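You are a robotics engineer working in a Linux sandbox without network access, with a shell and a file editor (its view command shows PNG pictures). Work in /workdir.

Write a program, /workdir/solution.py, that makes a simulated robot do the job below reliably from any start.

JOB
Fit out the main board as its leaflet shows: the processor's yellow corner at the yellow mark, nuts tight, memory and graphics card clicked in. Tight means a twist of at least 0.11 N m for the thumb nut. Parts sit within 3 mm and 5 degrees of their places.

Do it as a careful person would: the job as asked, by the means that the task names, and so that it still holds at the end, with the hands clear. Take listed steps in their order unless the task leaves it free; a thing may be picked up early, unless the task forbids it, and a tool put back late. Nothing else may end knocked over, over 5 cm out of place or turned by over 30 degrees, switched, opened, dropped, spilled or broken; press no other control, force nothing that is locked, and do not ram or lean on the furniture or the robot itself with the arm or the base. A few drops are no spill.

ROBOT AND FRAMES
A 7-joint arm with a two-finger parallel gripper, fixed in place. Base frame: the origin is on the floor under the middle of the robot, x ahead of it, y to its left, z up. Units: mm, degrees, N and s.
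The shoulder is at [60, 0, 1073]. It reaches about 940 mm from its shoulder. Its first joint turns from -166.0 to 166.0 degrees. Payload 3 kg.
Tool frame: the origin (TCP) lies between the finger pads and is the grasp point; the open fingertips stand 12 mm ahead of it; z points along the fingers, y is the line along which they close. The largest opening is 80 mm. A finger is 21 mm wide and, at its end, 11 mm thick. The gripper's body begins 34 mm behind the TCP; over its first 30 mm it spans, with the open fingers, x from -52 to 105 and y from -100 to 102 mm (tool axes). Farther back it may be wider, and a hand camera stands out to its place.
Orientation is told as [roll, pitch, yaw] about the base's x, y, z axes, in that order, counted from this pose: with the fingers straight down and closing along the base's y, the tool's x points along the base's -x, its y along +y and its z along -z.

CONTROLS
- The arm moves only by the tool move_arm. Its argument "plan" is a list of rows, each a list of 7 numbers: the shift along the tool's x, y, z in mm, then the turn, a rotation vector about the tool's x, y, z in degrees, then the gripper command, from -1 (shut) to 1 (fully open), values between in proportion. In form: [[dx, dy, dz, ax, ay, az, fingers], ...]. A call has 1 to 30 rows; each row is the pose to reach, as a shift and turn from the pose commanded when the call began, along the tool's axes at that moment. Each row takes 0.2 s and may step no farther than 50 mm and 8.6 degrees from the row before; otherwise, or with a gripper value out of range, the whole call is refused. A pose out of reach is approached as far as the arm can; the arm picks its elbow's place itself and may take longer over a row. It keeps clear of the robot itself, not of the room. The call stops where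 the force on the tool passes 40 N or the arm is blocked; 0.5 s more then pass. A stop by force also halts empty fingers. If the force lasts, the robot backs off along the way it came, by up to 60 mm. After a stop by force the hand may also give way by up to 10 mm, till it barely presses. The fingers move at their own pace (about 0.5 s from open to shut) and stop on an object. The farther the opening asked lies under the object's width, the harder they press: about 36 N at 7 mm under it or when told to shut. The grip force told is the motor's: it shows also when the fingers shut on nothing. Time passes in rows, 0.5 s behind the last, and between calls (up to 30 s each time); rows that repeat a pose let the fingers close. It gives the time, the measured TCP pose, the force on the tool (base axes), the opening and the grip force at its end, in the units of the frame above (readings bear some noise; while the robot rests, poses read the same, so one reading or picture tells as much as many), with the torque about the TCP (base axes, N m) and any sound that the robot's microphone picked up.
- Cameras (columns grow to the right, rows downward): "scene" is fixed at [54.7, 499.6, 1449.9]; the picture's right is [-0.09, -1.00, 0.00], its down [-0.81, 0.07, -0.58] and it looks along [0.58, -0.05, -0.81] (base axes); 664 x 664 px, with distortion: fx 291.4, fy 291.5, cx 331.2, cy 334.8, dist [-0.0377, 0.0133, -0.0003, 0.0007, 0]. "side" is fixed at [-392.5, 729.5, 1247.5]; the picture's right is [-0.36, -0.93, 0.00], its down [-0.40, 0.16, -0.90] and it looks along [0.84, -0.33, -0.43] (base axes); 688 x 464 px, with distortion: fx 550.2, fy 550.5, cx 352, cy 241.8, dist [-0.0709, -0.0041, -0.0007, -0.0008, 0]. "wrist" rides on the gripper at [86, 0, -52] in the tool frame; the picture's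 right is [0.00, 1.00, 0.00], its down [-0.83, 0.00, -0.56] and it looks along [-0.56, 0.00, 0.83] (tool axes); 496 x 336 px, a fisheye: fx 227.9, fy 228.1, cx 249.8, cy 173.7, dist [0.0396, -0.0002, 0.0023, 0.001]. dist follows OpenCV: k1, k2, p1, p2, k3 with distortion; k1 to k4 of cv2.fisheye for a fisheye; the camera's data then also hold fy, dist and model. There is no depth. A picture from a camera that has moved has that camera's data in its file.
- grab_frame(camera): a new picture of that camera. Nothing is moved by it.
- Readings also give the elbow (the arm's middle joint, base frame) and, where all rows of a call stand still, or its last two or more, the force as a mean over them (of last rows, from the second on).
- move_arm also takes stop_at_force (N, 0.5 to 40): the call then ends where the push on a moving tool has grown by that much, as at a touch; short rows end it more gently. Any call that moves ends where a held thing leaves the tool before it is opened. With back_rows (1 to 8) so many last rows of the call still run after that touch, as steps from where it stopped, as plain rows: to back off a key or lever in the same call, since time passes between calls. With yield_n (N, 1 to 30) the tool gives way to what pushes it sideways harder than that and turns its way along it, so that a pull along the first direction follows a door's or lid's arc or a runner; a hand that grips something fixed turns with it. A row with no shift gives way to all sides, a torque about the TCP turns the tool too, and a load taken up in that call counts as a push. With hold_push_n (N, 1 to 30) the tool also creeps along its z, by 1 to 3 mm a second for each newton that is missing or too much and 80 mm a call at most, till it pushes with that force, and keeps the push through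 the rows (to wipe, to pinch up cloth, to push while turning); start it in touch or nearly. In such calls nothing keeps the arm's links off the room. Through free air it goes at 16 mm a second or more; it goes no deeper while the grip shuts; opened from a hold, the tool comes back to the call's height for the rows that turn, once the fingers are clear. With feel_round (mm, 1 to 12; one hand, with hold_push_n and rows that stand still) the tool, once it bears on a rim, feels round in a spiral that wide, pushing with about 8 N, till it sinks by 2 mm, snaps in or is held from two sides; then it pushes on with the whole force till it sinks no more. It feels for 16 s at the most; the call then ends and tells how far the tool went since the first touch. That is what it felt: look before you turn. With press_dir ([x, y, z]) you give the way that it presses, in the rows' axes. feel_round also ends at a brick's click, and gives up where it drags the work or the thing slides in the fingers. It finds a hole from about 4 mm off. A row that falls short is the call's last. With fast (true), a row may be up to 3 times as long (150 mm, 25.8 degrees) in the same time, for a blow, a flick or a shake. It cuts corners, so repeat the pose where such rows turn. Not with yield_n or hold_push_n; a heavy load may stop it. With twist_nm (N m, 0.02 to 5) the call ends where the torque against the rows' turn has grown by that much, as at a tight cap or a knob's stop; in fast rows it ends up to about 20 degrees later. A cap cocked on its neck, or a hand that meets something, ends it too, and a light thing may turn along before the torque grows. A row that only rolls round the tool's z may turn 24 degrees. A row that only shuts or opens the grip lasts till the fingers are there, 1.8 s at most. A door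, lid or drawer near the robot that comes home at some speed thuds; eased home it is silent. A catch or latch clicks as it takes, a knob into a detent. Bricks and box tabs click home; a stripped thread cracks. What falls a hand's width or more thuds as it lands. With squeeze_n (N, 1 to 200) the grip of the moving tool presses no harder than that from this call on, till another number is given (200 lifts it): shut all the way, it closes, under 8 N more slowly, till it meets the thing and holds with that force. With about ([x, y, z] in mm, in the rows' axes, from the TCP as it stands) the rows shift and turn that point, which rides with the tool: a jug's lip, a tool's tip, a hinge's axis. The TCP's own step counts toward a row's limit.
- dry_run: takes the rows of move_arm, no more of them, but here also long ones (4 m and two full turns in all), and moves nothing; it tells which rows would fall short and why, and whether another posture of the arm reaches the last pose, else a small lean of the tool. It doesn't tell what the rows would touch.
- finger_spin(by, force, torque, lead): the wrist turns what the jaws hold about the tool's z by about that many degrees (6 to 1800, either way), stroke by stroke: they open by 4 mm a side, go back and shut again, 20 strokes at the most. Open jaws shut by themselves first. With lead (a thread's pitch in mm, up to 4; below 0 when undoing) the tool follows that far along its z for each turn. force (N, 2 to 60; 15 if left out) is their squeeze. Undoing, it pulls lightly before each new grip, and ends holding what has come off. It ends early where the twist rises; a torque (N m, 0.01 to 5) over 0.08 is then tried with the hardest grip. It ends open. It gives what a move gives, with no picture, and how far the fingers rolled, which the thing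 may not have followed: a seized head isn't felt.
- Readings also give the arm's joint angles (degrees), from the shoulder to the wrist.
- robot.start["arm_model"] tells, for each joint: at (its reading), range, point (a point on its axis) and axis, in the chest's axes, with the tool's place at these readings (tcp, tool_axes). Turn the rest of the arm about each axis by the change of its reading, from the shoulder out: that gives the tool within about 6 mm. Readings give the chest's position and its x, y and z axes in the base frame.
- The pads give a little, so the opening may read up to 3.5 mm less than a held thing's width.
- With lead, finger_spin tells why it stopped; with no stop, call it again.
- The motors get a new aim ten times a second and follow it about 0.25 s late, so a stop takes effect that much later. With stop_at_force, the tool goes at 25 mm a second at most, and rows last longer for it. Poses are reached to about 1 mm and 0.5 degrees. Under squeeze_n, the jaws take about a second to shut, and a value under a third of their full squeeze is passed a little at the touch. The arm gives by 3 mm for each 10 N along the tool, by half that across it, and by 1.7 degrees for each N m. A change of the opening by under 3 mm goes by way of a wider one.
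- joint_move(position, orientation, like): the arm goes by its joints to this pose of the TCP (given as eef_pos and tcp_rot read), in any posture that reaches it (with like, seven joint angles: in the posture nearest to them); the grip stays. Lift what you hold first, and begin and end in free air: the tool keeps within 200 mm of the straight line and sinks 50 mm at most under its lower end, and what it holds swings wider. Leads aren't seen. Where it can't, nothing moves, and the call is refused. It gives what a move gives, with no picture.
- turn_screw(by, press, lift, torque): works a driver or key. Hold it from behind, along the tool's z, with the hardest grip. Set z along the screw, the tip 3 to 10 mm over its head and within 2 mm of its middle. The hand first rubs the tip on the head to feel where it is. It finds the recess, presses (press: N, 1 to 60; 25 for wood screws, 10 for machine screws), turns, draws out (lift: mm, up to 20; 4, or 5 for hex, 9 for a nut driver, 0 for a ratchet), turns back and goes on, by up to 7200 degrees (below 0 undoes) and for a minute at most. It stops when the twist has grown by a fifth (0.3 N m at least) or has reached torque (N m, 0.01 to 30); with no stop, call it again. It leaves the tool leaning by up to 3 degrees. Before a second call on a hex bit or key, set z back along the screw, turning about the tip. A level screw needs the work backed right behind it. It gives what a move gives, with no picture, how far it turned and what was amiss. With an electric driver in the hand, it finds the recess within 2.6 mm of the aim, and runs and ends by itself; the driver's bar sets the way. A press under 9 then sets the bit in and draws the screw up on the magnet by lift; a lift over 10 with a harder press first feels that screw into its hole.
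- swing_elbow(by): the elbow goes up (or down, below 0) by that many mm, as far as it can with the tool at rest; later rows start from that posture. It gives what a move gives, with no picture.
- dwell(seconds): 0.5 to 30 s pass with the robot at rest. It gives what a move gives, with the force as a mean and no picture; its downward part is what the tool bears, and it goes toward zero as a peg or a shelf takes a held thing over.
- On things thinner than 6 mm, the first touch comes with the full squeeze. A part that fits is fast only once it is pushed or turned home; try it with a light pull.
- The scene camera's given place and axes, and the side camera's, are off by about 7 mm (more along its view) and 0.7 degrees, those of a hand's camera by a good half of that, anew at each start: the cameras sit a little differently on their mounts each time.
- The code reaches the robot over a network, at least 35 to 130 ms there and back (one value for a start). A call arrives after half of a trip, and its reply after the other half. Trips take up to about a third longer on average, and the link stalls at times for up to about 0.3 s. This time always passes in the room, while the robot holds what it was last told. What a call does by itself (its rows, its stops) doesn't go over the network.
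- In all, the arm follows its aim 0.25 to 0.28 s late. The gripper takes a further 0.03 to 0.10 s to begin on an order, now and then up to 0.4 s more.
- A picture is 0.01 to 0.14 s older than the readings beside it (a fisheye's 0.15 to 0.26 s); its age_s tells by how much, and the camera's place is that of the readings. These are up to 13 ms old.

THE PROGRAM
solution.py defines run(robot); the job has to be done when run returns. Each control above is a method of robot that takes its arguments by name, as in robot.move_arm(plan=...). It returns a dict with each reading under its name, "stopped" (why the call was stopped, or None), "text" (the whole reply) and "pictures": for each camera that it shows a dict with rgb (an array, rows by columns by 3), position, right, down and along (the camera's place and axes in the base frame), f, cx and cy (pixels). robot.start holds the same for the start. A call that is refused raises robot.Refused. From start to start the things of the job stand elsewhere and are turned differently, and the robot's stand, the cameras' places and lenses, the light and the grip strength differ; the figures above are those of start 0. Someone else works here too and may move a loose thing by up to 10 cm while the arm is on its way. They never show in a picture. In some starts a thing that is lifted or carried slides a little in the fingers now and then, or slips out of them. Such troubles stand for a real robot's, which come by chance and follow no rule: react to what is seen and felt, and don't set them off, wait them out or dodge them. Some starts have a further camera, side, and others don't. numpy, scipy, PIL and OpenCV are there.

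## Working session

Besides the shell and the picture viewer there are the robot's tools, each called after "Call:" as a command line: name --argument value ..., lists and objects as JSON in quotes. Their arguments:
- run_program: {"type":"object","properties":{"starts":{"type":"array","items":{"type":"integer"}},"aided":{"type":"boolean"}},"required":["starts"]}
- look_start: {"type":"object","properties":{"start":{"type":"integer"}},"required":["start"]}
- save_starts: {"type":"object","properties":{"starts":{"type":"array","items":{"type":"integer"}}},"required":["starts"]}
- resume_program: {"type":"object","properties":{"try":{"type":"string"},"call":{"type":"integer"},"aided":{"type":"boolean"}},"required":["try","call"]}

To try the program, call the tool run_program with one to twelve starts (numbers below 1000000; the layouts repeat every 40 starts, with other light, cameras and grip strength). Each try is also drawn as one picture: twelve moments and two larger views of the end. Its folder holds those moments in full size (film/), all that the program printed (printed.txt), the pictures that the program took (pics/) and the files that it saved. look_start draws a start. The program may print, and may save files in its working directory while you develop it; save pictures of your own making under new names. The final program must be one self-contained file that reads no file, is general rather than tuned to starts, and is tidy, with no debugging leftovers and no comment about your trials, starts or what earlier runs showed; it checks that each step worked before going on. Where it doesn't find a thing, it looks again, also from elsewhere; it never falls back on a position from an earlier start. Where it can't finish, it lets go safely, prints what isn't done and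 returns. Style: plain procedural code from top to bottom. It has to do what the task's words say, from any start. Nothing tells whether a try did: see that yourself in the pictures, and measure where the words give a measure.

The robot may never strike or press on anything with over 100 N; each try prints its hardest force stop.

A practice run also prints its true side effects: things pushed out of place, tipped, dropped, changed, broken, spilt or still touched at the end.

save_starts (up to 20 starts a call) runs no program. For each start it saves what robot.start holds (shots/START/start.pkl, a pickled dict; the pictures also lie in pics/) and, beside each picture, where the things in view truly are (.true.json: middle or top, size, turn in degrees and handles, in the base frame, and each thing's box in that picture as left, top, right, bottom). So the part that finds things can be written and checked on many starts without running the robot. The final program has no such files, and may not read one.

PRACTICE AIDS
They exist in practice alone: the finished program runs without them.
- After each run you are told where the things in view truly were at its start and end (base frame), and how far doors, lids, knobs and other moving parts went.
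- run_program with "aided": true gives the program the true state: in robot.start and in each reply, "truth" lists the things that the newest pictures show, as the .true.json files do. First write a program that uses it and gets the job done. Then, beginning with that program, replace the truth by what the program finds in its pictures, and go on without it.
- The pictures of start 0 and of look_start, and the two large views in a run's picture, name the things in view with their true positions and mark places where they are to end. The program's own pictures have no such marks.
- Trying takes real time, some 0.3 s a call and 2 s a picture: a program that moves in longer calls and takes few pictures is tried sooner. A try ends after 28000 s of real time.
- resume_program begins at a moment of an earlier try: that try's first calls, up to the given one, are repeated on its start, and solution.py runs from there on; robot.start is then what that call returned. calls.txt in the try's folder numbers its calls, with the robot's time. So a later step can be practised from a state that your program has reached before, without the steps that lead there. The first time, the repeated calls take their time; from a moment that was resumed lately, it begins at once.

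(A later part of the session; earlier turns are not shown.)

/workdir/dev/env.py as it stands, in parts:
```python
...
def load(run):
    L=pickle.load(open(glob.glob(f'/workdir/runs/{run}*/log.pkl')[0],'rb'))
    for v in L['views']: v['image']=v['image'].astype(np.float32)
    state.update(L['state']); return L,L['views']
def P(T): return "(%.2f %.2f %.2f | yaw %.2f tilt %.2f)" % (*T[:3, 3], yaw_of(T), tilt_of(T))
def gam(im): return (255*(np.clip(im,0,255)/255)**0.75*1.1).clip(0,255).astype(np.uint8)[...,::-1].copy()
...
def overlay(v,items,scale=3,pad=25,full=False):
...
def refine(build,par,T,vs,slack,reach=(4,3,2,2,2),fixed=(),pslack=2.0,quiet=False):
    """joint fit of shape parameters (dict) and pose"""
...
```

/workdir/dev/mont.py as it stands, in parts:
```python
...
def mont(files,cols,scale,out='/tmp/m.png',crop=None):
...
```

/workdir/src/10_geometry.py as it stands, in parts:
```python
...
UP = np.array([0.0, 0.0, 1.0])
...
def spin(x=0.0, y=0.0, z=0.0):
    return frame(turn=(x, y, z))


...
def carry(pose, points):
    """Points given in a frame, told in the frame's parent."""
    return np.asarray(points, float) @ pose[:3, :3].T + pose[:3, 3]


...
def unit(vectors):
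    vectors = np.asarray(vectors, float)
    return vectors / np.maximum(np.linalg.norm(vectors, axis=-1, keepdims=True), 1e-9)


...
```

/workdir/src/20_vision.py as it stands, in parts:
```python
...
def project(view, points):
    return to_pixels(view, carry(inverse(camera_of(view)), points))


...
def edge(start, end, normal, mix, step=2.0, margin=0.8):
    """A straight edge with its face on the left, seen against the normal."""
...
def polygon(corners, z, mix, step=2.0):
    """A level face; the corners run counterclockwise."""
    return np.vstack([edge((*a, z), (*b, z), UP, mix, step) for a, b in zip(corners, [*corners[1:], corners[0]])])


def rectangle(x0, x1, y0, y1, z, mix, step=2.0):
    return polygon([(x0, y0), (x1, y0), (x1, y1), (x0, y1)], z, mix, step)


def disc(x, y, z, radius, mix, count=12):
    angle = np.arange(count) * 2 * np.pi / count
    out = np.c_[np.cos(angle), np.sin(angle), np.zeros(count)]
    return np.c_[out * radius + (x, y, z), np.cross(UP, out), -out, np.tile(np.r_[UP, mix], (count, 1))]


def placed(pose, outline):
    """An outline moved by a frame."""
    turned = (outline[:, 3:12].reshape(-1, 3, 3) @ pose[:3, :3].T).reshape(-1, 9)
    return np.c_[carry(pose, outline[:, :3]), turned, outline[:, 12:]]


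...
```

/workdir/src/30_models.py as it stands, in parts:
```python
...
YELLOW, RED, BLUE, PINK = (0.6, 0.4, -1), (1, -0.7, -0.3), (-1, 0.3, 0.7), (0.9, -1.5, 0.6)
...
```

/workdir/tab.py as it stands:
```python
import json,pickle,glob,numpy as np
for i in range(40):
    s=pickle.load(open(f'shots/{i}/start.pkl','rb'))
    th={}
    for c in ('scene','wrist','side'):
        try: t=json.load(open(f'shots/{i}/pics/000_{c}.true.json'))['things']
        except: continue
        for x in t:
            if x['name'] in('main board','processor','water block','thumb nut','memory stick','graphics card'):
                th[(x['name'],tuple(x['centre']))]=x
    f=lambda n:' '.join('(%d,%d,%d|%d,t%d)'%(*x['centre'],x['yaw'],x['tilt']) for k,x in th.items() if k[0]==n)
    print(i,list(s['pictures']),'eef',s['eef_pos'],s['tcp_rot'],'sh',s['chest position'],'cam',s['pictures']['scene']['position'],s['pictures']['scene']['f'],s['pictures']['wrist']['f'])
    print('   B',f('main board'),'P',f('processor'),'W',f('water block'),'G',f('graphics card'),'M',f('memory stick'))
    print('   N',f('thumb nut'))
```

```bash
cd /workdir && python3 tab.py | cut -c1-330; cat dev/mont.py dev/startcrop.py; cat dev/lib.py | head -60
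```

```text
0 ['scene', 'wrist', 'side'] eef [436.4, 212.2, 1060.1] [0.0, 0.0, 0.0] sh [0.2, 0.1, 1072.9] cam [  54.7  499.6 1449.9] 291.4 227.9
   B (537,375,765|55,t0) P (334,490,760|-45,t0) W (438,598,766|124,t8) G (459,701,805|-45,t0) M (304,684,769|-45,t2) (339,648,769|-45,t2)
   N (249,601,762|-124,t0) (129,627,753|-144,t0) (226,521,753|-116,t0) (247,476,753|-78,t0)
1 ['scene', 'wrist', 'side'] eef [217.4, 369.8, 1088.9] [0.0, 0.0, 0.0] sh [-0.1, 0.0, 1073.0] cam [  53.5  648.3 1449.5] 352.7 227.9
   B (525,299,765|-58,t0) P (306,414,760|-46,t0) W (383,448,762|44,t4) G (362,563,789|47,t58) M (281,607,769|-46,t2) (315,572,769|-46,t6)
   N (55,562,753|110,t0) (92,538,753|-68,t0) (238,374,753|-33,t0) (212,401,753|25,t180)
2 ['scene', 'wrist', 'side'] eef [413.3, 142.5, 1060.7] [0.0, 0.0, 0.0] sh [0.0, -0.0, 1073.1] cam [  54.7  646.4 1291. ] 315.9 227.9
   B (664,430,765|144,t0) P (449,531,760|-46,t0) W (525,624,767|-46,t0) G (579,739,805|-46,t0) M (423,725,769|-46,t2) (457,688,769|-46,t2)
   N (379,639,762|49,t0) (264,662,753|49,t0) (427,615,762|-71,t0) (362,509,753|-120,t180)
3 ['scene', 'wrist', 'side'] eef [347.6, 414.5, 1070.8] [0.0, 0.0, 0.0] sh [0.2, 0.0, 1073.0] cam [  54.6  499.7 1289.8] 252.9 227.9
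   B (525,453,765|113,t0) P (228,525,760|-45,t0) W (322,605,766|-87,t9) G (353,737,805|-45,t0) M (198,719,769|-45,t2) (233,684,769|-45,t2)
   N (164,779,753|-48,t0) (76,667,753|-36,t0) (150,549,762|-167,t0) (186,556,762|-45,t0)
4 ['scene', 'wrist', 'side'] eef [282.0, 404.2, 1053.9] [0.0, 0.0, 0.0] sh [-0.0, -0.0, 1073.0] cam [ 222.5  646.4 1289.8] 316.5 227.9
   B (629,423,765|6,t0) P (341,491,760|-48,t0) W (453,588,766|143,t9) G (477,695,805|-48,t0) M (321,685,769|-48,t2) (354,648,769|-48,t2)
   N (172,535,753|28,t0) (220,616,762|-131,t0) (329,571,762|178,t0) (264,464,753|-165,t0)
5 ['scene', 'wrist', 'side'] eef [455.0, 298.5, 1044.4] [0.0, 0.0, 0.0] sh [0.2, -0.0, 1072.9] cam [  53.9  648.  1449.7] 317.5 227.9
   B (580,494,765|53,t0) P (293,569,760|-45,t0) W (405,617,762|150,t3) G (418,780,805|-45,t0) M (262,763,769|-45,t2) (297,728,769|-45,t2)
   N (148,677,762|105,t0) (183,774,753|-31,t0) (292,641,762|-23,t0) (218,594,762|140,t0)
6 ['scene', 'wrist', 'side'] eef [-13.4, 375.1, 1071.7] [0.0, 0.0, 0.0] sh [0.2, 0.0, 1073.0] cam [ 398.   646.7 1449.4] 285.5 227.9
   B (627,443,765|43,t0) P (280,549,760|-49,t0) W (433,573,758|141,t10) G (421,750,805|-49,t0) M (265,744,769|-49,t2) (297,706,769|-49,t2)
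   N (185,624,762|128,t0) (195,527,753|-157,t0) (260,629,762|-141,t0) (304,649,762|160,t0)
7 ['scene', 'wrist', 'side'] eef [169.7, 439.7, 1095.3] [0.0, 0.0, 0.0] sh [0.2, -0.0, 1073.1] cam [ 222.2  646.2 1447.3] 305.9 227.9
   B (666,351,765|-72,t0) P (417,462,760|-41,t0) W (525,535,762|136,t4) G (528,681,805|-41,t0) M (374,653,769|-41,t2) (411,620,769|-41,t2)
   N (215,570,753|-94,t0) (242,646,753|-27,t0) (328,540,762|-176,t0) (379,531,762|-119,t0)
8 ['scene', 'wrist', 'side'] eef [503.8, 240.9, 1016.7] [0.0, 0.0, 0.0] sh [0.2, 0.1, 1072.8] cam [ 225.4  646.  1291.7] 317.1 227.9
   B (734,-28,765|91,t0) P (613,189,760|-92,t0) W (733,200,767|-92,t0) G (852,242,805|-92,t0) M (734,343,769|-92,t2) (732,293,769|-92,t2)
   N (708,412,753|-90,t0) (590,293,762|167,t0) (610,251,762|134,t0) (663,261,762|-54,t0)
9 ['scene', 'wrist', 'side'] eef [506.8, 232.1, 1008.3] [0.0, 0.0, 0.0] sh [0.1, 0.1, 1073.0] cam [  54.4  500.3 1289.7] 269.7 227.9
   B (511,386,765|-67,t0) P (220,485,760|-46,t0) W (338,563,764|-57,t8) G (348,694,805|-46,t0) M (193,679,769|-46,t2) (227,643,769|-46,t2)
   N (88,566,762|-154,t0) (46,589,753|-176,t0) (139,553,762|115,t0) (178,517,762|-46,t0)
10 ['scene', 'wrist', 'side'] eef [210.1, 334.4, 1083.6] [0.0, 0.0, 0.0] sh [0.1, -0.1, 1073.0] cam [  54.5  648.  1450. ] 307.3 227.9
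   B (706,397,765|-35,t0) P (422,448,760|-44,t0) W (521,528,766|147,t9) G (544,661,805|-44,t0) M (389,642,769|-44,t2) (425,607,769|-44,t2)
   N (236,571,753|126,t0) (248,525,753|-43,t0) (354,547,762|-143,t0) (366,484,762|-54,t0)
11 ['scene', 'wrist', 'side'] eef [418.6, -245.5, 994.9] [0.0, 0.0, 0.0] sh [-0.1, -0.2, 1073.2] cam [ 223.4  643.9 1292.3] 310.6 227.9
   B (687,-174,765|-95,t0) P (533,60,760|-90,t0) W (637,22,762|81,t3) G (771,121,805|-90,t0) M (648,219,769|-90,t2) (648,169,769|-90,t2)
   N (566,270,753|117,t0) (502,280,753|-8,t0) (547,137,762|177,t0) (478,106,753|52,t0)
12 ['scene', 'wrist', 'side'] eef [390.7, 400.7, 1048.1] [0.0, 0.0, 0.0] sh [-0.1, -0.1, 1072.8] cam [  55.8  649.9 1290.8] 291.0 227.9
   B (678,387,765|-48,t0) P (441,455,760|-45,t0) W (499,549,767|121,t0) G (565,666,805|-45,t0) M (410,648,769|-45,t2) (445,613,769|-45,t2)
   N (225,601,753|-19,t0) (281,624,753|43,t0) (345,673,753|171,t0) (415,520,762|-160,t0)
13 ['scene', 'wrist', 'side'] eef [488.9, 243.5, 1030.0] [0.0, 0.0, 0.0] sh [0.0, 0.1, 1073.1] cam [  52.1  646.  1449.7] 308.2 227.9
   B (675,378,765|-150,t0) P (393,531,760|-48,t0) W (531,554,759|43,t12) G (530,734,805|-48,t0) M (373,726,769|-48,t2) (407,689,769|-48,t2)
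   N (253,554,753|-102,t0) (294,594,762|-132,t0) (334,467,753|143,t0) (402,610,762|-142,t0)
14 ['scene', 'wrist', 'side'] eef [434.3, 216.2, 1049.3] [0.0, 0.0, 0.0] sh [0.1, -0.2, 1073.1] cam [  55.2  647.9 1450.7] 313.5 227.9
   B (587,380,765|-105,t0) P (321,479,760|-46,t0) W (441,555,764|119,t7) G (457,679,805|-46,t0) M (292,673,769|-46,t2) (327,637,769|-46,t2)
   N (184,511,753|-145,t0) (258,575,762|-1,t0) (248,419,753|-112,t0) (297,563,762|-114,t0)
15 ['scene', 'wrist', 'side'] eef [156.4, 497.4, 995.3] [0.0, 0.0, 0.0] sh [-0.1, -0.1, 1072.8] cam [ 220.9  646.3 1289.3] 259.2 227.9
   B (703,359,765|-78,t0) P (471,459,760|-44,t0) W (543,556,767|-44,t0) G (592,672,805|-44,t0) M (437,652,769|-44,t2) (472,617,769|-44,t2)
   N (408,543,762|-124,t0) (321,498,753|-174,t180) (410,493,762|84,t0) (378,447,753|13,t0)
16 ['scene', 'wrist', 'side'] eef [271.3, 305.8, 993.8] [0.0, 0.0, 0.0] sh [-0.1, 0.2, 1073.0] cam [  54.1  647.3 1290.1] 333.0 227.9
   B (717,459,765|-119,t0) P (444,517,760|-43,t0) W (550,619,766|137,t10) G (560,734,805|-43,t0) M (405,709,769|-43,t2) (442,676,769|-43,t2)
   N (307,772,753|125,t0) (325,580,762|37,t0) (416,586,762|-134,t0) (368,511,748|138,t90)
17 ['scene', 'wrist', 'side'] eef [181.0, 446.4, 1039.7] [0.0, 0.0, 0.0] sh [-0.0, -0.0, 1073.0] cam [ 220.8  646.8 1288.6] 309.2 227.9
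   B (564,284,765|-35,t0) P (351,417,760|-50,t0) W (433,505,767|-50,t0) G (494,616,805|-50,t0) M (338,612,769|-50,t2) (370,574,769|-50,t2)
   N (267,462,762|41,t0) (221,456,753|-151,t0) (343,315,753|-61,t0) (311,452,762|-50,t0)
18 ['scene', 'wrist', 'side'] eef [185.2, 351.8, 996.3] [0.0, 0.0, 0.0] sh [0.1, 0.1, 1073.0] cam [  52.5  646.4 1449.7] 259.9 227.9
   B (613,318,765|-58,t0) P (405,419,760|-45,t0) W (497,508,767|12,t0) G (530,631,805|-45,t0) M (374,613,769|-45,t2) (410,577,769|-45,t2)
   N (310,629,753|-19,t0) (223,564,753|-144,t0) (272,472,753|161,t0) (362,494,762|-134,t0)
19 ['scene', 'wrist', 'side'] eef [347.1, 439.2, 1031.8] [0.0, 0.0, 0.0] sh [-0.1, -0.1, 1072.8] cam [ 399.5  646.5 1289.2] 319.5 227.9
   B (636,368,765|-45,t0) P (374,438,760|-46,t0) W (479,502,764|8,t7) G (502,647,805|-46,t0) M (346,632,769|-46,t2) (381,596,769|-46,t2)
   N (144,601,753|134,t0) (269,650,753|-83,t0) (304,523,762|7,t0) (321,447,762|129,t0)
20 ['scene', 'wrist', 'side'] eef [162.3, 363.3, 1005.1] [0.0, 0.0, 0.0] sh [-0.1, -0.1, 1073.0] cam [ 220.6  646.7 1289.2] 289.4 227.9
   B (482,377,765|-142,t0) P (316,505,760|-46,t0) W (416,608,767|164,t8) G (445,714,805|-46,t0) M (289,699,769|-46,t2) (324,663,769|-46,t2)
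   N (238,624,762|57,t0) (141,552,753|40,t0) (223,577,762|56,t0) (247,542,762|-83,t0)
21 ['scene', 'wrist', 'side'] eef [421.6, 368.0, 1040.7] [0.0, 0.0, 0.0] sh [0.1, 0.0, 1073.0] cam [  55.1  647.7 1290.7] 264.5 227.9
   B (612,391,765|-49,t0) P (405,490,760|-45,t0) W (496,545,764|124,t8) G (530,701,805|-45,t0) M (374,684,769|-45,t2) (410,648,769|-45,t2)
   N (305,600,762|-116,t0) (180,637,753|-164,t0) (337,547,762|-45,t0) (314,512,753|-155,t0)
22 ['scene', 'wrist', 'side'] eef [134.2, 436.5, 1083.0] [0.0, 0.0, 0.0] sh [-0.2, 0.1, 1073.0] cam [  53.2  646.6 1289.8] 265.7 227.9
   B (548,537,765|-134,t0) P (299,566,760|-39,t0) W (346,639,765|-128,t9) G (402,789,805|-39,t0) M (249,756,769|-39,t2) (287,724,769|-39,t2)
   N (163,782,753|57,t0) (101,708,753|-65,t0) (114,633,753|149,t0) (170,574,753|7,t0)
23 ['scene', 'wrist', 'side'] eef [438.1, 208.4, 1081.1] [0.0, 0.0, 0.0] sh [-0.1, 0.1, 1072.9] cam [  55.9  648.2 1291.3] 305.1 227.9
   B (682,441,765|43,t0) P (382,457,760|-42,t0) W (465,567,767|-62,t0) G (496,674,805|-42,t0) M (342,649,769|-42,t2) (379,615,769|-42,t2)
   N (204,591,753|140,t0) (221,505,753|170,t0) (277,483,753|118,t0) (374,524,762|174,t0)
24 ['scene', 'wrist', 'side'] eef [544.8, 67.1, 1016.0] [0.0, 0.0, 0.0] sh [0.1, -0.1, 1073.0] cam [ 223.3  646.2 1290.1] 244.6 227.9
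   B (571,282,765|-46,t0) P (299,384,760|-45,t0) W (441,423,759|-164,t10) G (424,595,805|-45,t0) M (268,577,769|-45,t2) (304,542,769|-45,t2)
   N (275,670,753|-51,t0) (220,613,753|-151,t0) (297,495,762|68,t0) (216,480,762|141,t0)
25 ['scene', 'wrist', 'side'] eef [-41.8, 449.3, 1041.7] [0.0, 0.0, 0.0] sh [-0.1, 0.1, 1073.0] cam [ 397.3  499.8 1448.8] 229.6 227.9
   B (508,414,765|-37,t0) P (249,449,760|-45,t0) W (323,545,767|-45,t0) G (374,661,805|-45,t0) M (218,643,769|-45,t2) (254,608,769|-45,t2)
   N (120,663,753|155,t0) (92,616,753|42,t0) (104,504,753|72,t0) (232,498,762|174,t0)
26 ['scene', 'wrist', 'side'] eef [-27.9, 409.8, 1045.5] [0.0, 0.0, 0.0] sh [-0.1, -0.0, 1073.0] cam [ 398.1  647.3 1449. ] 305.6 227.9
   B (641,488,765|-149,t0) P (370,525,760|-45,t0) W (444,621,767|-45,t0) G (494,737,805|-45,t0) M (339,719,769|-45,t2) (374,684,769|-45,t2)
   N (349,799,753|72,t0) (271,730,753|172,t0) (288,555,762|-85,t0) (252,563,753|-45,t0)
27 ['scene', 'wrist', 'side'] eef [358.6, 326.7, 1066.3] [0.0, 0.0, 0.0] sh [0.1, -0.0, 1073.0] cam [  54.8  498.8 1290.1] 278.6 227.9
   B (541,309,765|-69,t0) P (334,419,760|-45,t0) W (406,553,766|134,t10) G (459,631,805|-45,t0) M (304,613,769|-45,t2) (339,577,769|-45,t2)
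   N (170,561,753|74,t0) (119,544,753|171,t0) (191,454,753|131,t0) (245,435,753|-154,t0)
28 ['scene', 'wrist', 'side'] eef [56.7, 511.1, 1075.4] [0.0, 0.0, 0.0] sh [0.1, 0.0, 1073.0] cam [ 222.8 -643.1 1453.3] 317.6 227.9
   B (723,344,765|57,t0) P (442,443,760|-45,t0) W (561,504,762|-23,t3) G (566,655,805|-45,t0) M (411,637,769|-45,t2) (446,601,769|-45,t2)
   N (240,517,753|-60,t0) (340,618,753|-133,t0) (391,524,762|129,t0) (421,507,762|-66,t0)
29 ['scene', 'wrist', 'side'] eef [50.3, 389.9, 1040.7] [0.0, 0.0, 0.0] sh [0.2, -0.1, 1073.1] cam [ 220.7  645.  1450.2] 282.4 227.9
   B (726,351,765|-172,t0) P (483,450,760|-43,t0) W (526,528,765|-133,t9) G (599,666,805|-43,t0) M (444,642,769|-43,t2) (481,609,769|-43,t2)
   N (291,593,753|81,t0) (424,585,762|43,t0) (408,481,762|174,t0) (408,401,753|-124,t0)
30 ['scene', 'wrist', 'side'] eef [419.8, 222.7, 1066.7] [0.0, 0.0, 0.0] sh [0.0, 0.1, 1072.8] cam [  50.2 -492.7 1453. ] 274.7 227.9
   B (655,367,765|119,t0) P (422,475,760|-43,t0) W (492,574,767|-43,t0) G (537,692,805|-43,t0) M (383,667,769|-43,t2) (419,633,769|-43,t2)
   N (249,501,753|58,t0) (395,561,762|-159,t0) (359,428,753|50,t0) (412,530,762|-101,t0)
31 ['scene', 'wrist', 'side'] eef [189.6, 489.5, 1016.5] [0.0, 0.0, 0.0] sh [0.0, 0.0, 1073.0] cam [ 398.1  498.5 1288.8] 271.2 227.9
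   B (556,423,765|-67,t0) P (310,554,760|-37,t0) W (388,651,767|150,t0) G (403,781,805|-37,t0) M (252,741,769|-37,t2) (292,711,769|-37,t2)
   N (139,586,753|34,t0) (160,656,762|-141,t0) (279,582,762|-123,t0) (272,640,762|-103,t0)
32 ['scene', 'wrist', 'side'] eef [-2.5, 485.4, 1086.1] [0.0, 0.0, 0.0] sh [-0.2, 0.1, 1073.1] cam [ 398.   647.4 1449.1] 299.8 227.9
   B (523,359,765|75,t0) P (337,501,760|-44,t0) W (409,597,767|-44,t0) G (458,714,805|-44,t0) M (303,694,769|-44,t2) (338,659,769|-44,t2)
   N (239,594,762|-130,t0) (120,637,753|9,t0) (289,569,762|-46,t0) (233,502,753|-106,t0)
33 ['scene', 'wrist', 'side'] eef [518.5, 91.2, 1008.8] [0.0, 0.0, 0.0] sh [0.1, 0.0, 1072.9] cam [ 223.8  498.2 1289.5] 245.2 227.9
   B (563,262,765|1,t0) P (308,386,760|-47,t0) W (385,479,767|-47,t0) G (439,593,805|-47,t0) M (283,580,769|-47,t2) (317,544,769|-47,t2)
   N (203,462,762|62,t0) (182,575,753|45,t0) (234,433,762|48,t0) (257,459,762|51,t0)
34 ['scene', 'wrist', 'side'] eef [212.8, 345.8, 1062.2] [0.0, 0.0, 0.0] sh [0.1, 0.1, 1073.0] cam [ 221.3  496.8 1289.2] 242.2 227.9
   B (625,374,765|-50,t0) P (433,488,760|-41,t0) W (554,577,762|-37,t3) G (542,707,805|-41,t0) M (388,678,769|-41,t2) (426,646,769|-41,t2)
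   N (218,617,753|-57,t0) (252,641,753|-101,t0) (401,568,762|-23,t0) (292,669,753|32,t0)
35 ['scene', 'wrist', 'side'] eef [415.0, 283.8, 1081.1] [0.0, 0.0, 0.0] sh [0.1, 0.1, 1073.0] cam [  55.   647.7 1290.5] 243.4 227.9
   B (579,548,765|39,t0) P (299,596,760|-45,t0) W (429,674,762|149,t3) G (424,807,805|-45,t0) M (268,790,769|-45,t2) (304,754,769|-45,t2)
   N (190,811,753|129,t0) (123,713,753|-79,t0) (237,590,753|43,t0) (279,654,762|145,t0)
36 ['scene', 'wrist', 'side'] eef [179.1, 413.9, 1100.8] [0.0, 0.0, 0.0] sh [0.1, 0.1, 1073.1] cam [ 220.3  647.5 1448.9] 305.9 227.9
   B (680,324,765|47,t0) P (392,523,760|-42,t0) W (502,501,755|109,t6) G (507,739,805|-42,t0) M (353,715,769|-42,t2) (390,681,769|-42,t2)
   N (311,602,762|-49,t0) (291,518,753|169,t0) (302,567,762|-132,t0) (353,601,762|-50,t0)
37 ['scene', 'wrist', 'side'] eef [394.0, 115.6, 1092.6] [0.0, 0.0, 0.0] sh [0.1, -0.2, 1073.0] cam [  54.4  647.2 1450.3] 296.6 227.9
   B (617,308,765|172,t0) P (354,435,760|-44,t0) W (464,517,765|-83,t7) G (474,649,805|-44,t0) M (319,628,769|-44,t2) (355,593,769|-44,t2)
   N (215,552,762|-45,t0) (219,466,753|69,t0) (341,505,762|132,t0) (249,437,753|159,t0)
38 ['scene', 'wrist', 'side'] eef [363.1, 425.9, 1014.4] [0.0, 0.0, 0.0] sh [-0.1, 0.1, 1073.1] cam [  54.4  648.6 1289.3] 312.2 227.9
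   B (457,367,765|-127,t0) P (248,506,760|-48,t0) W (369,617,764|-107,t6) G (483,762,758|-56,t90) M (228,701,769|-48,t2) (261,664,769|-48,t2)
   N (93,661,753|164,t180) (159,593,762|-48,t0) (124,562,748|-47,t90) (207,539,762|-48,t0)
39 ['scene', 'wrist', 'side'] eef [384.9, 406.3, 1071.8] [0.0, 0.0, 0.0] sh [0.0, -0.1, 1073.1] cam [  55.6  498.9 1290.8] 305.5 227.9
   B (612,373,765|122,t0) P (334,419,760|-45,t0) W (436,486,764|-50,t8) G (459,631,805|-45,t0) M (304,613,769|-45,t2) (339,577,769|-45,t2)
   N (228,627,753|-131,t0) (228,527,762|-13,t0) (211,468,753|-166,t0) (305,501,762|-129,t0)
import sys,cv2,numpy as np
def mont(files,cols,scale,out='/tmp/m.png',crop=None):
    ims=[]
    for f in files:
        im=cv2.imread(f) if isinstance(f,str) else f
        if crop: im=im[crop[1]:crop[3],crop[0]:crop[2]]
        im=cv2.resize(im,None,fx=scale,fy=scale,interpolation=cv2.INTER_CUBIC if scale>=1 else cv2.INTER_AREA)
        if isinstance(f,str): cv2.putText(im,f.split('/')[-1][:-4],(4,14),0,0.5,(0,255,255),1)
        ims.append(im)
    H=max(i.shape[0] for i in ims);W=max(i.shape[1] for i in ims)
    ims=[np.pad(i,((0,H-i.shape[0]),(0,W-i.shape[1]),(0,0))) for i in ims]
    while len(ims)%cols: ims.append(ims[0]*0)
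    cv2.imwrite(out,np.vstack([np.hstack(ims[i:i+cols]) for i in range(0,len(ims),cols)]))
if __name__=='__main__':
    mont(sys.argv[3:],int(sys.argv[1]),float(sys.argv[2]))
import sys,json,cv2,numpy as np
sys.path.insert(0,'/workdir/dev')
from mont import mont
out=[]
for i in sys.argv[1:]:
  for c in ('scene','side'):
    t=json.load(open(f'/workdir/shots/{i}/pics/000_{c}.true.json'))['things']
    b=np.array([x['box'] for x in t if x['name'] in('main board','processor','water block','thumb nut','memory stick','graphics card')])
    im=cv2.imread(f'/workdir/shots/{i}/pics/000_{c}.png')
    if not len(b): continue
    x0,y0=np.maximum(b[:,:2].min(0)-15,0);x1,y1=b[:,2:].max(0)+15
    im=im[y0:y1,x0:x1]; s=min(900/im.shape[1],700/im.shape[0])
    out.append(cv2.resize(im,None,fx=s,fy=s,interpolation=cv2.INTER_CUBIC))
mont(out,2,1)
import sys,pickle,numpy as np,cv2
from scipy.spatial.transform import Rotation as Rot
def proj(c,Xc):
    r=np.hypot(Xc[:,0],Xc[:,1]); th=np.arctan2(r,Xc[:,2]); k=c['dist']; t2=th*th
    s=th*(1+t2*(k[0]+t2*(k[1]+t2*(k[2]+t2*k[3]))))/np.maximum(r,1e-9)
    return np.c_[c['f']*s*Xc[:,0]+c['cx'],c['fy']*s*Xc[:,1]+c['cy']]
def campose(c,he):
    Rc=np.array([c['right'],c['down'],c['along']]).T
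    return c['position']+Rc@he[:3], Rc@Rot.from_rotvec(he[3:],degrees=True).as_matrix()
def ortho(c,he,o,ex,ey,hx,hy,res):
    X,Y=np.meshgrid(np.arange(-hx,hx+1e-6,res),np.arange(hy,-hy-1e-6,-res))
    P=o+X.reshape(-1,1)*ex+Y.reshape(-1,1)*ey
    p,Rc=campose(c,he)
    uv=proj(c,(P-p)@Rc).astype(np.float32).reshape(*X.shape,2)
    ok=(uv[...,0]>15)&(uv[...,0]<480)&(uv[...,1]>2)&((uv[...,1]<226)|((abs(uv[...,0]-254)<70)&(uv[...,1]<320)))
    return cv2.remap(c['rgb'],uv,None,cv2.INTER_CUBIC),ok
def grid(im,hx,hy,res,step=10):
    im=im.copy()
    for v in range(-int(hx//step)*step,int(hx)+1,step):
        u=int(round((v+hx)/res)); cv2.line(im,(u,0),(u,6),(255,255,0)); cv2.putText(im,str(v),(u-10,18),0,0.4,(255,255,0))
        for w in range(-int(hy//step)*step,int(hy)+1,step): cv2.circle(im,(u,int(round((hy-w)/res))),1,(255,0,255),-1)
    for w in range(-int(hy//step)*step,int(hy)+1,step):
        u=int(round((hy-w)/res)); cv2.putText(im,str(w),(0,u+4),0,0.4,(255,255,0))
    return im
```

Call:
look_start --start 33

```text
time: 0.0
eef_pos: [518.5, 91.2, 1008.8]
tcp_rot: [0.0, 0.0, 0.0]
contact_force: [0.5, -0.3, -0.8]
moment: [0.03, -0.02, 0.0]
width: 80.0
gripper_force: 0.1
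joint angles: [11.1, -9.1, 0.1, 138.9, 0.0, 50.3, 11.2]
elbow: [89.9, 9.7, 1398.1]
chest position: [0.1, 0.0, 1072.9]
chest axes: [[1.0, 0.0, 0.0], [0.0, 1.0, 0.0], [0.0, 0.0, 1.0]]
pictures: runs/011_start33/pics/000_scene.png, runs/011_start33/pics/000_wrist.png, runs/011_start33/pics/000_side.png
```

View /workdir/runs/011_start33/pics/000_side.png

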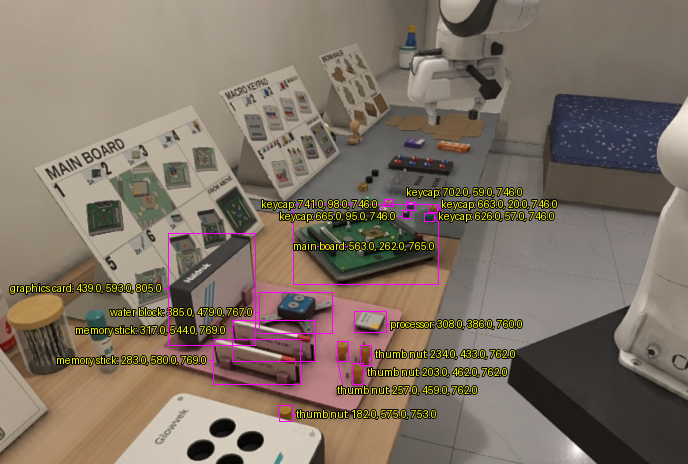

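```bash
cd /workdir && cat > /tmp/a.py <<'E'
exec(open('/workdir/dev/env.py').read())
L,V=load('010')
for i,v in enumerate(V): print(i,v['tag'],end='; ')
print({k:[P(t) for t in v] for k,v in L['T'].items()})
mont([gam(v['image']) for v in V if v['tag'] in('mat','cpu','nut')],3,1.0)
E
python3 /tmp/a.py
```

```text
0 calibrate/find_board/look; 1 run/calibrate/look; 2 run/calibrate/look; 3 run/calibrate/look; 4 run/calibrate/look; 5 mat; 6 mat; 7 mat; 8 cpu; 9 cpu; 10 cpu; 11 cpu; 12 nut; 13 nut; 14 nut; 15 block; 16 block; 17 block; 18 block; 19 block; 20 block; 21 block; 22 mem; 23 mem; 24 mem; 25 mem; 26 mem; 27 mem; 28 mem; 29 card; 30 card; 31 card; 32 card; 33 card; 34 card; 35 card; 36 card; 37 card; 38 card; 39 card; {'processor': ['(308.00 386.00 760.00 | yaw -47.00 tilt 0.00)'], 'water block': ['(385.00 479.00 767.00 | yaw -47.00 tilt 0.00)'], 'thumb nut': ['(203.00 462.00 762.00 | yaw 62.00 tilt 0.00)', '(182.00 575.00 753.00 | yaw 45.00 tilt 0.00)', '(234.00 433.00 762.00 | yaw 48.00 tilt 0.00)', '(257.00 459.00 762.00 | yaw 51.00 tilt 0.00)'], 'memory stick': ['(283.00 580.00 769.00 | yaw -47.00 tilt 0.00)', '(317.00 544.00 769.00 | yaw -47.00 tilt 0.00)'], 'graphics card': ['(439.00 593.00 805.00 | yaw -47.00 tilt 0.00)']}
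```

View /tmp/m.png

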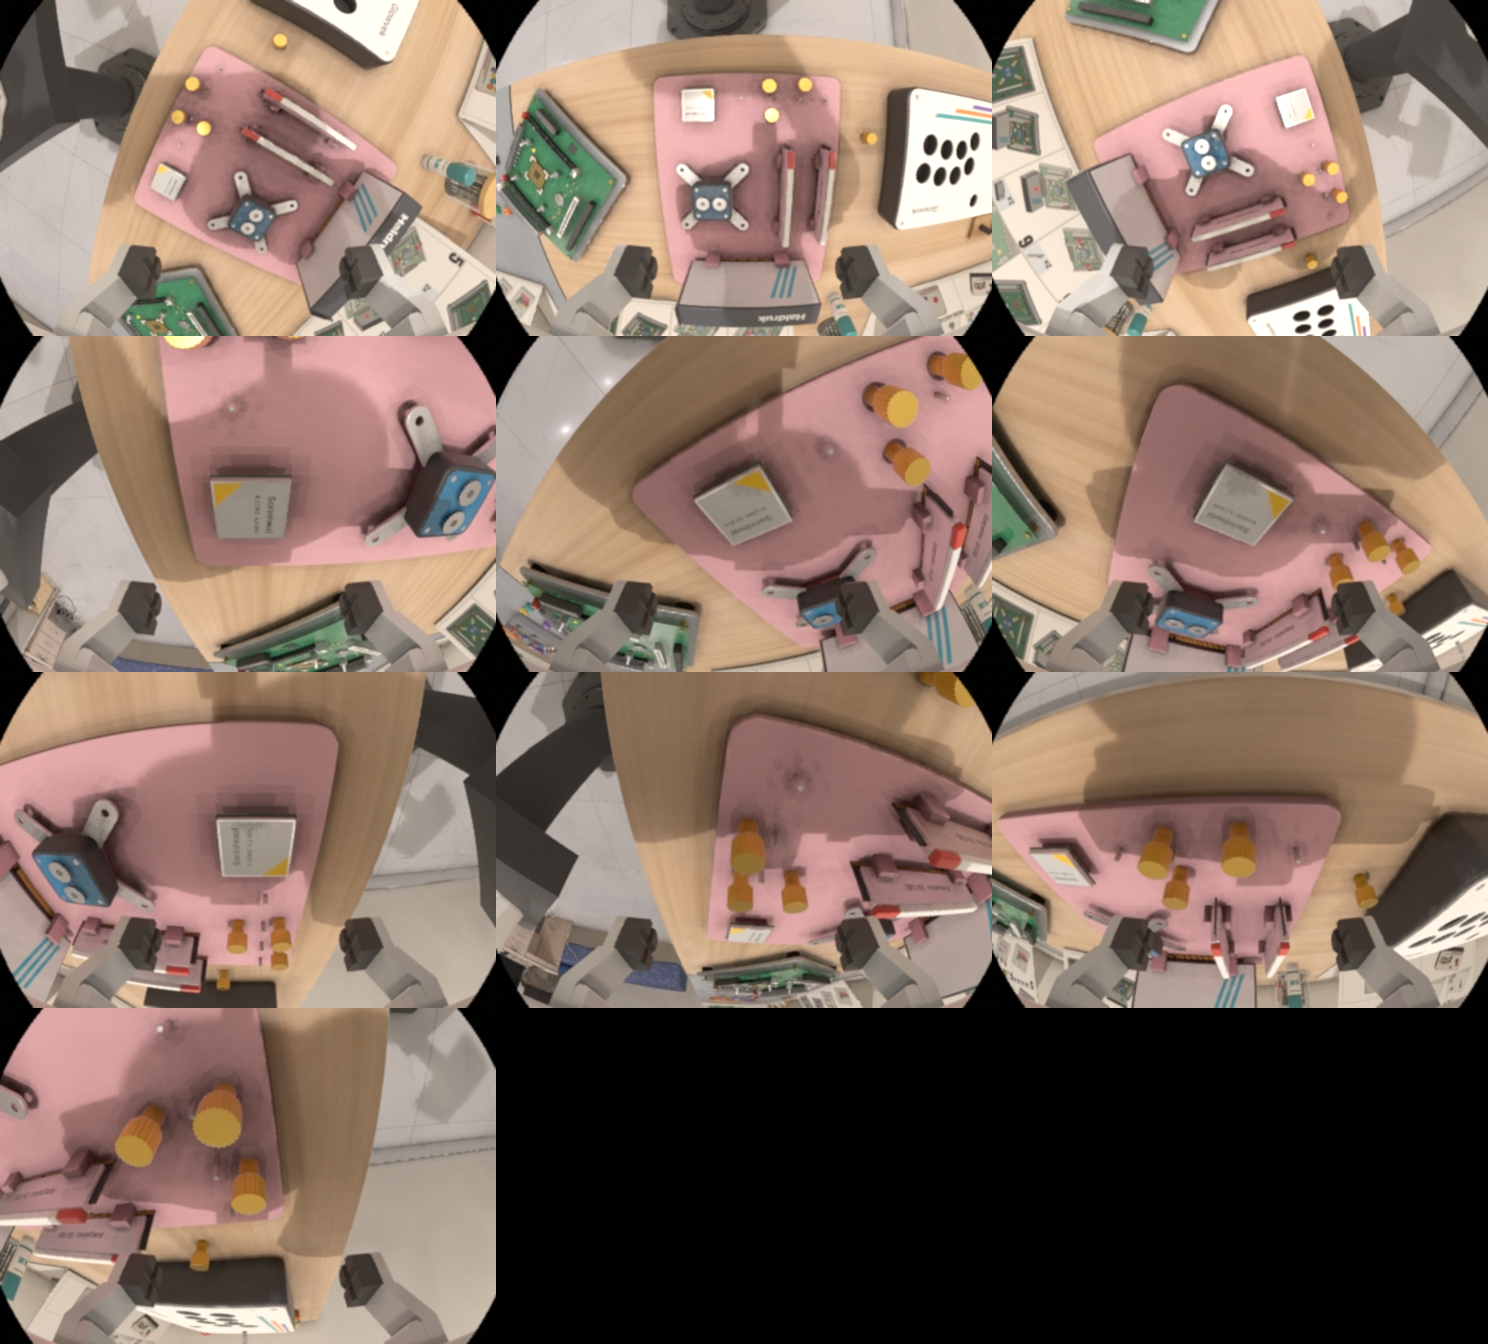

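```bash
cd /workdir && cat > /tmp/a.py <<'E'
exec(open('/workdir/dev/env.py').read())
L,V=load('010')
def big(v,p,r=70,s=4):
    u=project(v,np.array([p]))[0].astype(int); im=np.pad(gam(v['image']),((r,r),(r,r),(0,0)))
    return cv2.resize(im[u[1]:u[1]+2*r,u[0]:u[0]+2*r],None,fx=s,fy=s,interpolation=cv2.INTER_CUBIC)
mont([big(V[i],(308,386,762)) for i in (8,9,10,11)]+[big(V[i],(203,462,762),56,5) for i in (12,13,14)]+[big(V[13],(182,575,753),35,8)],4,0.85)
E
python3 /tmp/a.py
```

```text
(no output)
```

View /tmp/m.png

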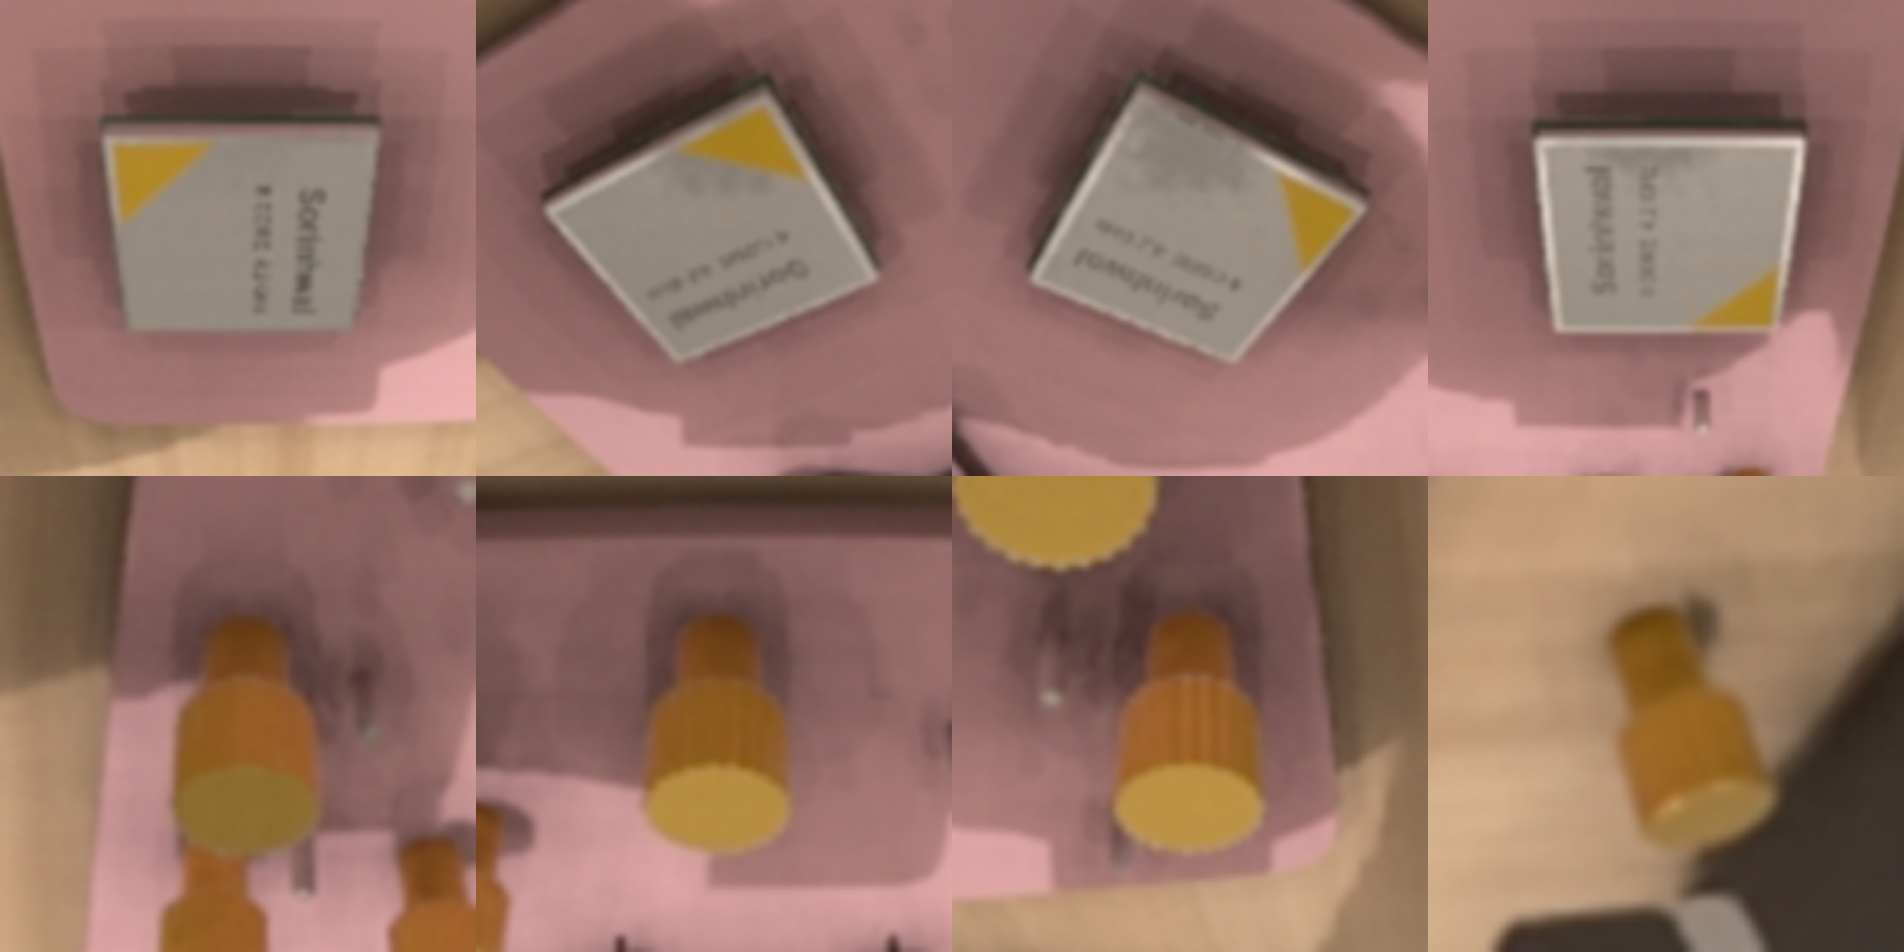

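```bash
cd /workdir && python3 - <<'E'
s=open('src/20_vision.py').read()
s=s.replace('''def placed(pose, outline):''','''def box_contour(eye, low, high, mix, step=3.0):
    """The edges that bound a box as the eye sees it."""
    low, high = np.array(low, float), np.array(high, float)
    middle, half, axes = (low + high) / 2, (high - low) / 2, np.eye(3)
    rows = []
    for normal in (*axes, *-axes):
        for side in (*axes, *-axes):
            if normal @ side == 0 and (eye - middle) @ normal > half @ abs(normal) \\
                    and (eye - middle) @ side <= half @ abs(side):
                along = np.cross(normal, side)
                part = edge(middle + half * (normal + side - along), middle + half * (normal + side + along),
                            normal, mix, step)
                sight = unit(eye - part[:, :3])
                part[:, 6:9], part[:, 9:12] = unit(np.cross(sight, along)), sight
                rows.append(part)
    return np.vstack(rows)


def drum_contour(eye, radius, bottom, top, mix, count=16):
    """The edges that bound an upright cylinder as the eye sees it."""
    rims = [disc(0, 0, z, radius, mix, count) for z in (bottom, top)]
    facing = ((rims[0][:, :2] - eye[:2]) * rims[0][:, 6:8]).sum(1) > 0
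    rows = [rims[0][facing != (eye[2] < bottom)], rims[1][facing != (eye[2] > top)]]
    if not facing.any():
        rows = [rims[int(eye[2] > top)]]
    else:
        swing = np.degrees(np.arccos(min(radius / np.hypot(*eye[:2]), 1)))
        for side in (-1, 1):
            out = carry(spin(z=side * swing), unit(eye * (1, 1, 0)))
            rows.append(edge(radius * out + bottom * UP, radius * out + top * UP, np.cross(out, UP), mix))
            rows[-1][:, 6:9] = -out
    rows = np.vstack(rows)
    rows[:, 9:12] = unit(eye - rows[:, :3])
    inward = unit(np.cross(rows[:, 9:12], rows[:, 3:6]))
    rows[:, 6:9] = inward * np.sign((inward * ((bottom + top) / 2 * UP - rows[:, :3])).sum(1, keepdims=True))
    return rows


def behind_drum(eye, points, radius, bottom, top):
    """Which points have an upright cylinder on their line of sight, before or behind them."""
    line = points[:, None] + np.linspace(-40, 40, 161)[:, None] * unit(eye - points)[:, None]
    return ((np.hypot(line[..., 0], line[..., 1]) < radius) & (line[..., 2] > bottom) & (line[..., 2] < top)).any(1)


def placed(pose, outline):''')
open('src/20_vision.py','w').write(s)
E
cat > /tmp/a.py <<'E'
exec(open('/workdir/dev/env.py').read())
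L,V=load('010')
NOT_PINK=(-1,1.1,0.1); GOLD=(0.35,0.2,-1)
def cpu(p):
    def f(eye):
        return np.vstack([polygon([(p['a'],p['b']),(p['c'],p['b']),(p['a'],p['d'])],2,YELLOW,1.5),
          rectangle(-p['w'],p['w'],-p['w'],p['w'],p['z'],NOT_PINK,4)[:0],
          box_contour(eye,(-p['w'],-p['w'],p['z0']),(p['w'],p['w'],p['z']),(-.6,1.2,0),4)])
    return f
vs=[v for v in V if v['tag']=='cpu']
par,T=refine(cpu,dict(a=-17.5,b=-17.7,c=-3,d=-3.3,w=19.8,z=1.7,z0=-.3),L['T']['processor'][0],vs,(3,3,3,0,0,3))
ims=[overlay(v,[(cpu(par),T)],4,12) for v in vs]
def nut(p):
    def f(eye):
        h=drum_contour(eye,p['R'],p['s'],13,GOLD,24); n=drum_contour(eye,p['r'],p['b'],p['s'],GOLD)
        return np.vstack([h[~behind_drum(eye,h[:,:3],5.5,-13,-1)],n[~behind_drum(eye,n[:,:3],8.5,-0.5,13)]])
    return f
vs=[v for v in V if v['tag']=='nut']
for k in (0,2,3,1):
    par,T=refine(nut,dict(R=8,r=5,s=0,b=-13),L['T']['thumb nut'][k],vs,(3,3,3,0,0,0))
    if k==0: ims+=[overlay(v,[(nut(par),T)],6,12) for v in vs]
mont(ims,4,0.85)
E
python3 /tmp/a.py
```

```text
(307.98 385.85 761.12 | yaw -46.54 tilt 0.00) share 0.91 a=-17.91(0.08) b=-17.80(0.07) c=-3.95(0.18) d=-3.62(0.18) w=19.26(0.05) z=1.86(0.13) z0=1.54(0.16)
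(203.33 461.91 761.86 | yaw 62.00 tilt 0.00) share 0.89 R=7.70(0.05) r=4.61(0.08) s=1.68(0.25) b=-12.55(0.20)
(234.62 433.48 762.09 | yaw 48.00 tilt 0.00) share 0.82 R=7.50(0.05) r=4.62(0.09) s=1.07(0.25) b=-13.01(0.24)
(257.13 458.95 762.02 | yaw 51.00 tilt 0.00) share 0.90 R=7.67(0.06) r=4.72(0.09) s=1.19(0.24) b=-12.51(0.20)
(181.23 575.30 751.66 | yaw 45.00 tilt 0.00) share 0.87 R=7.58(0.12) r=4.82(0.14) s=2.38(0.34) b=-11.14(0.29)
```

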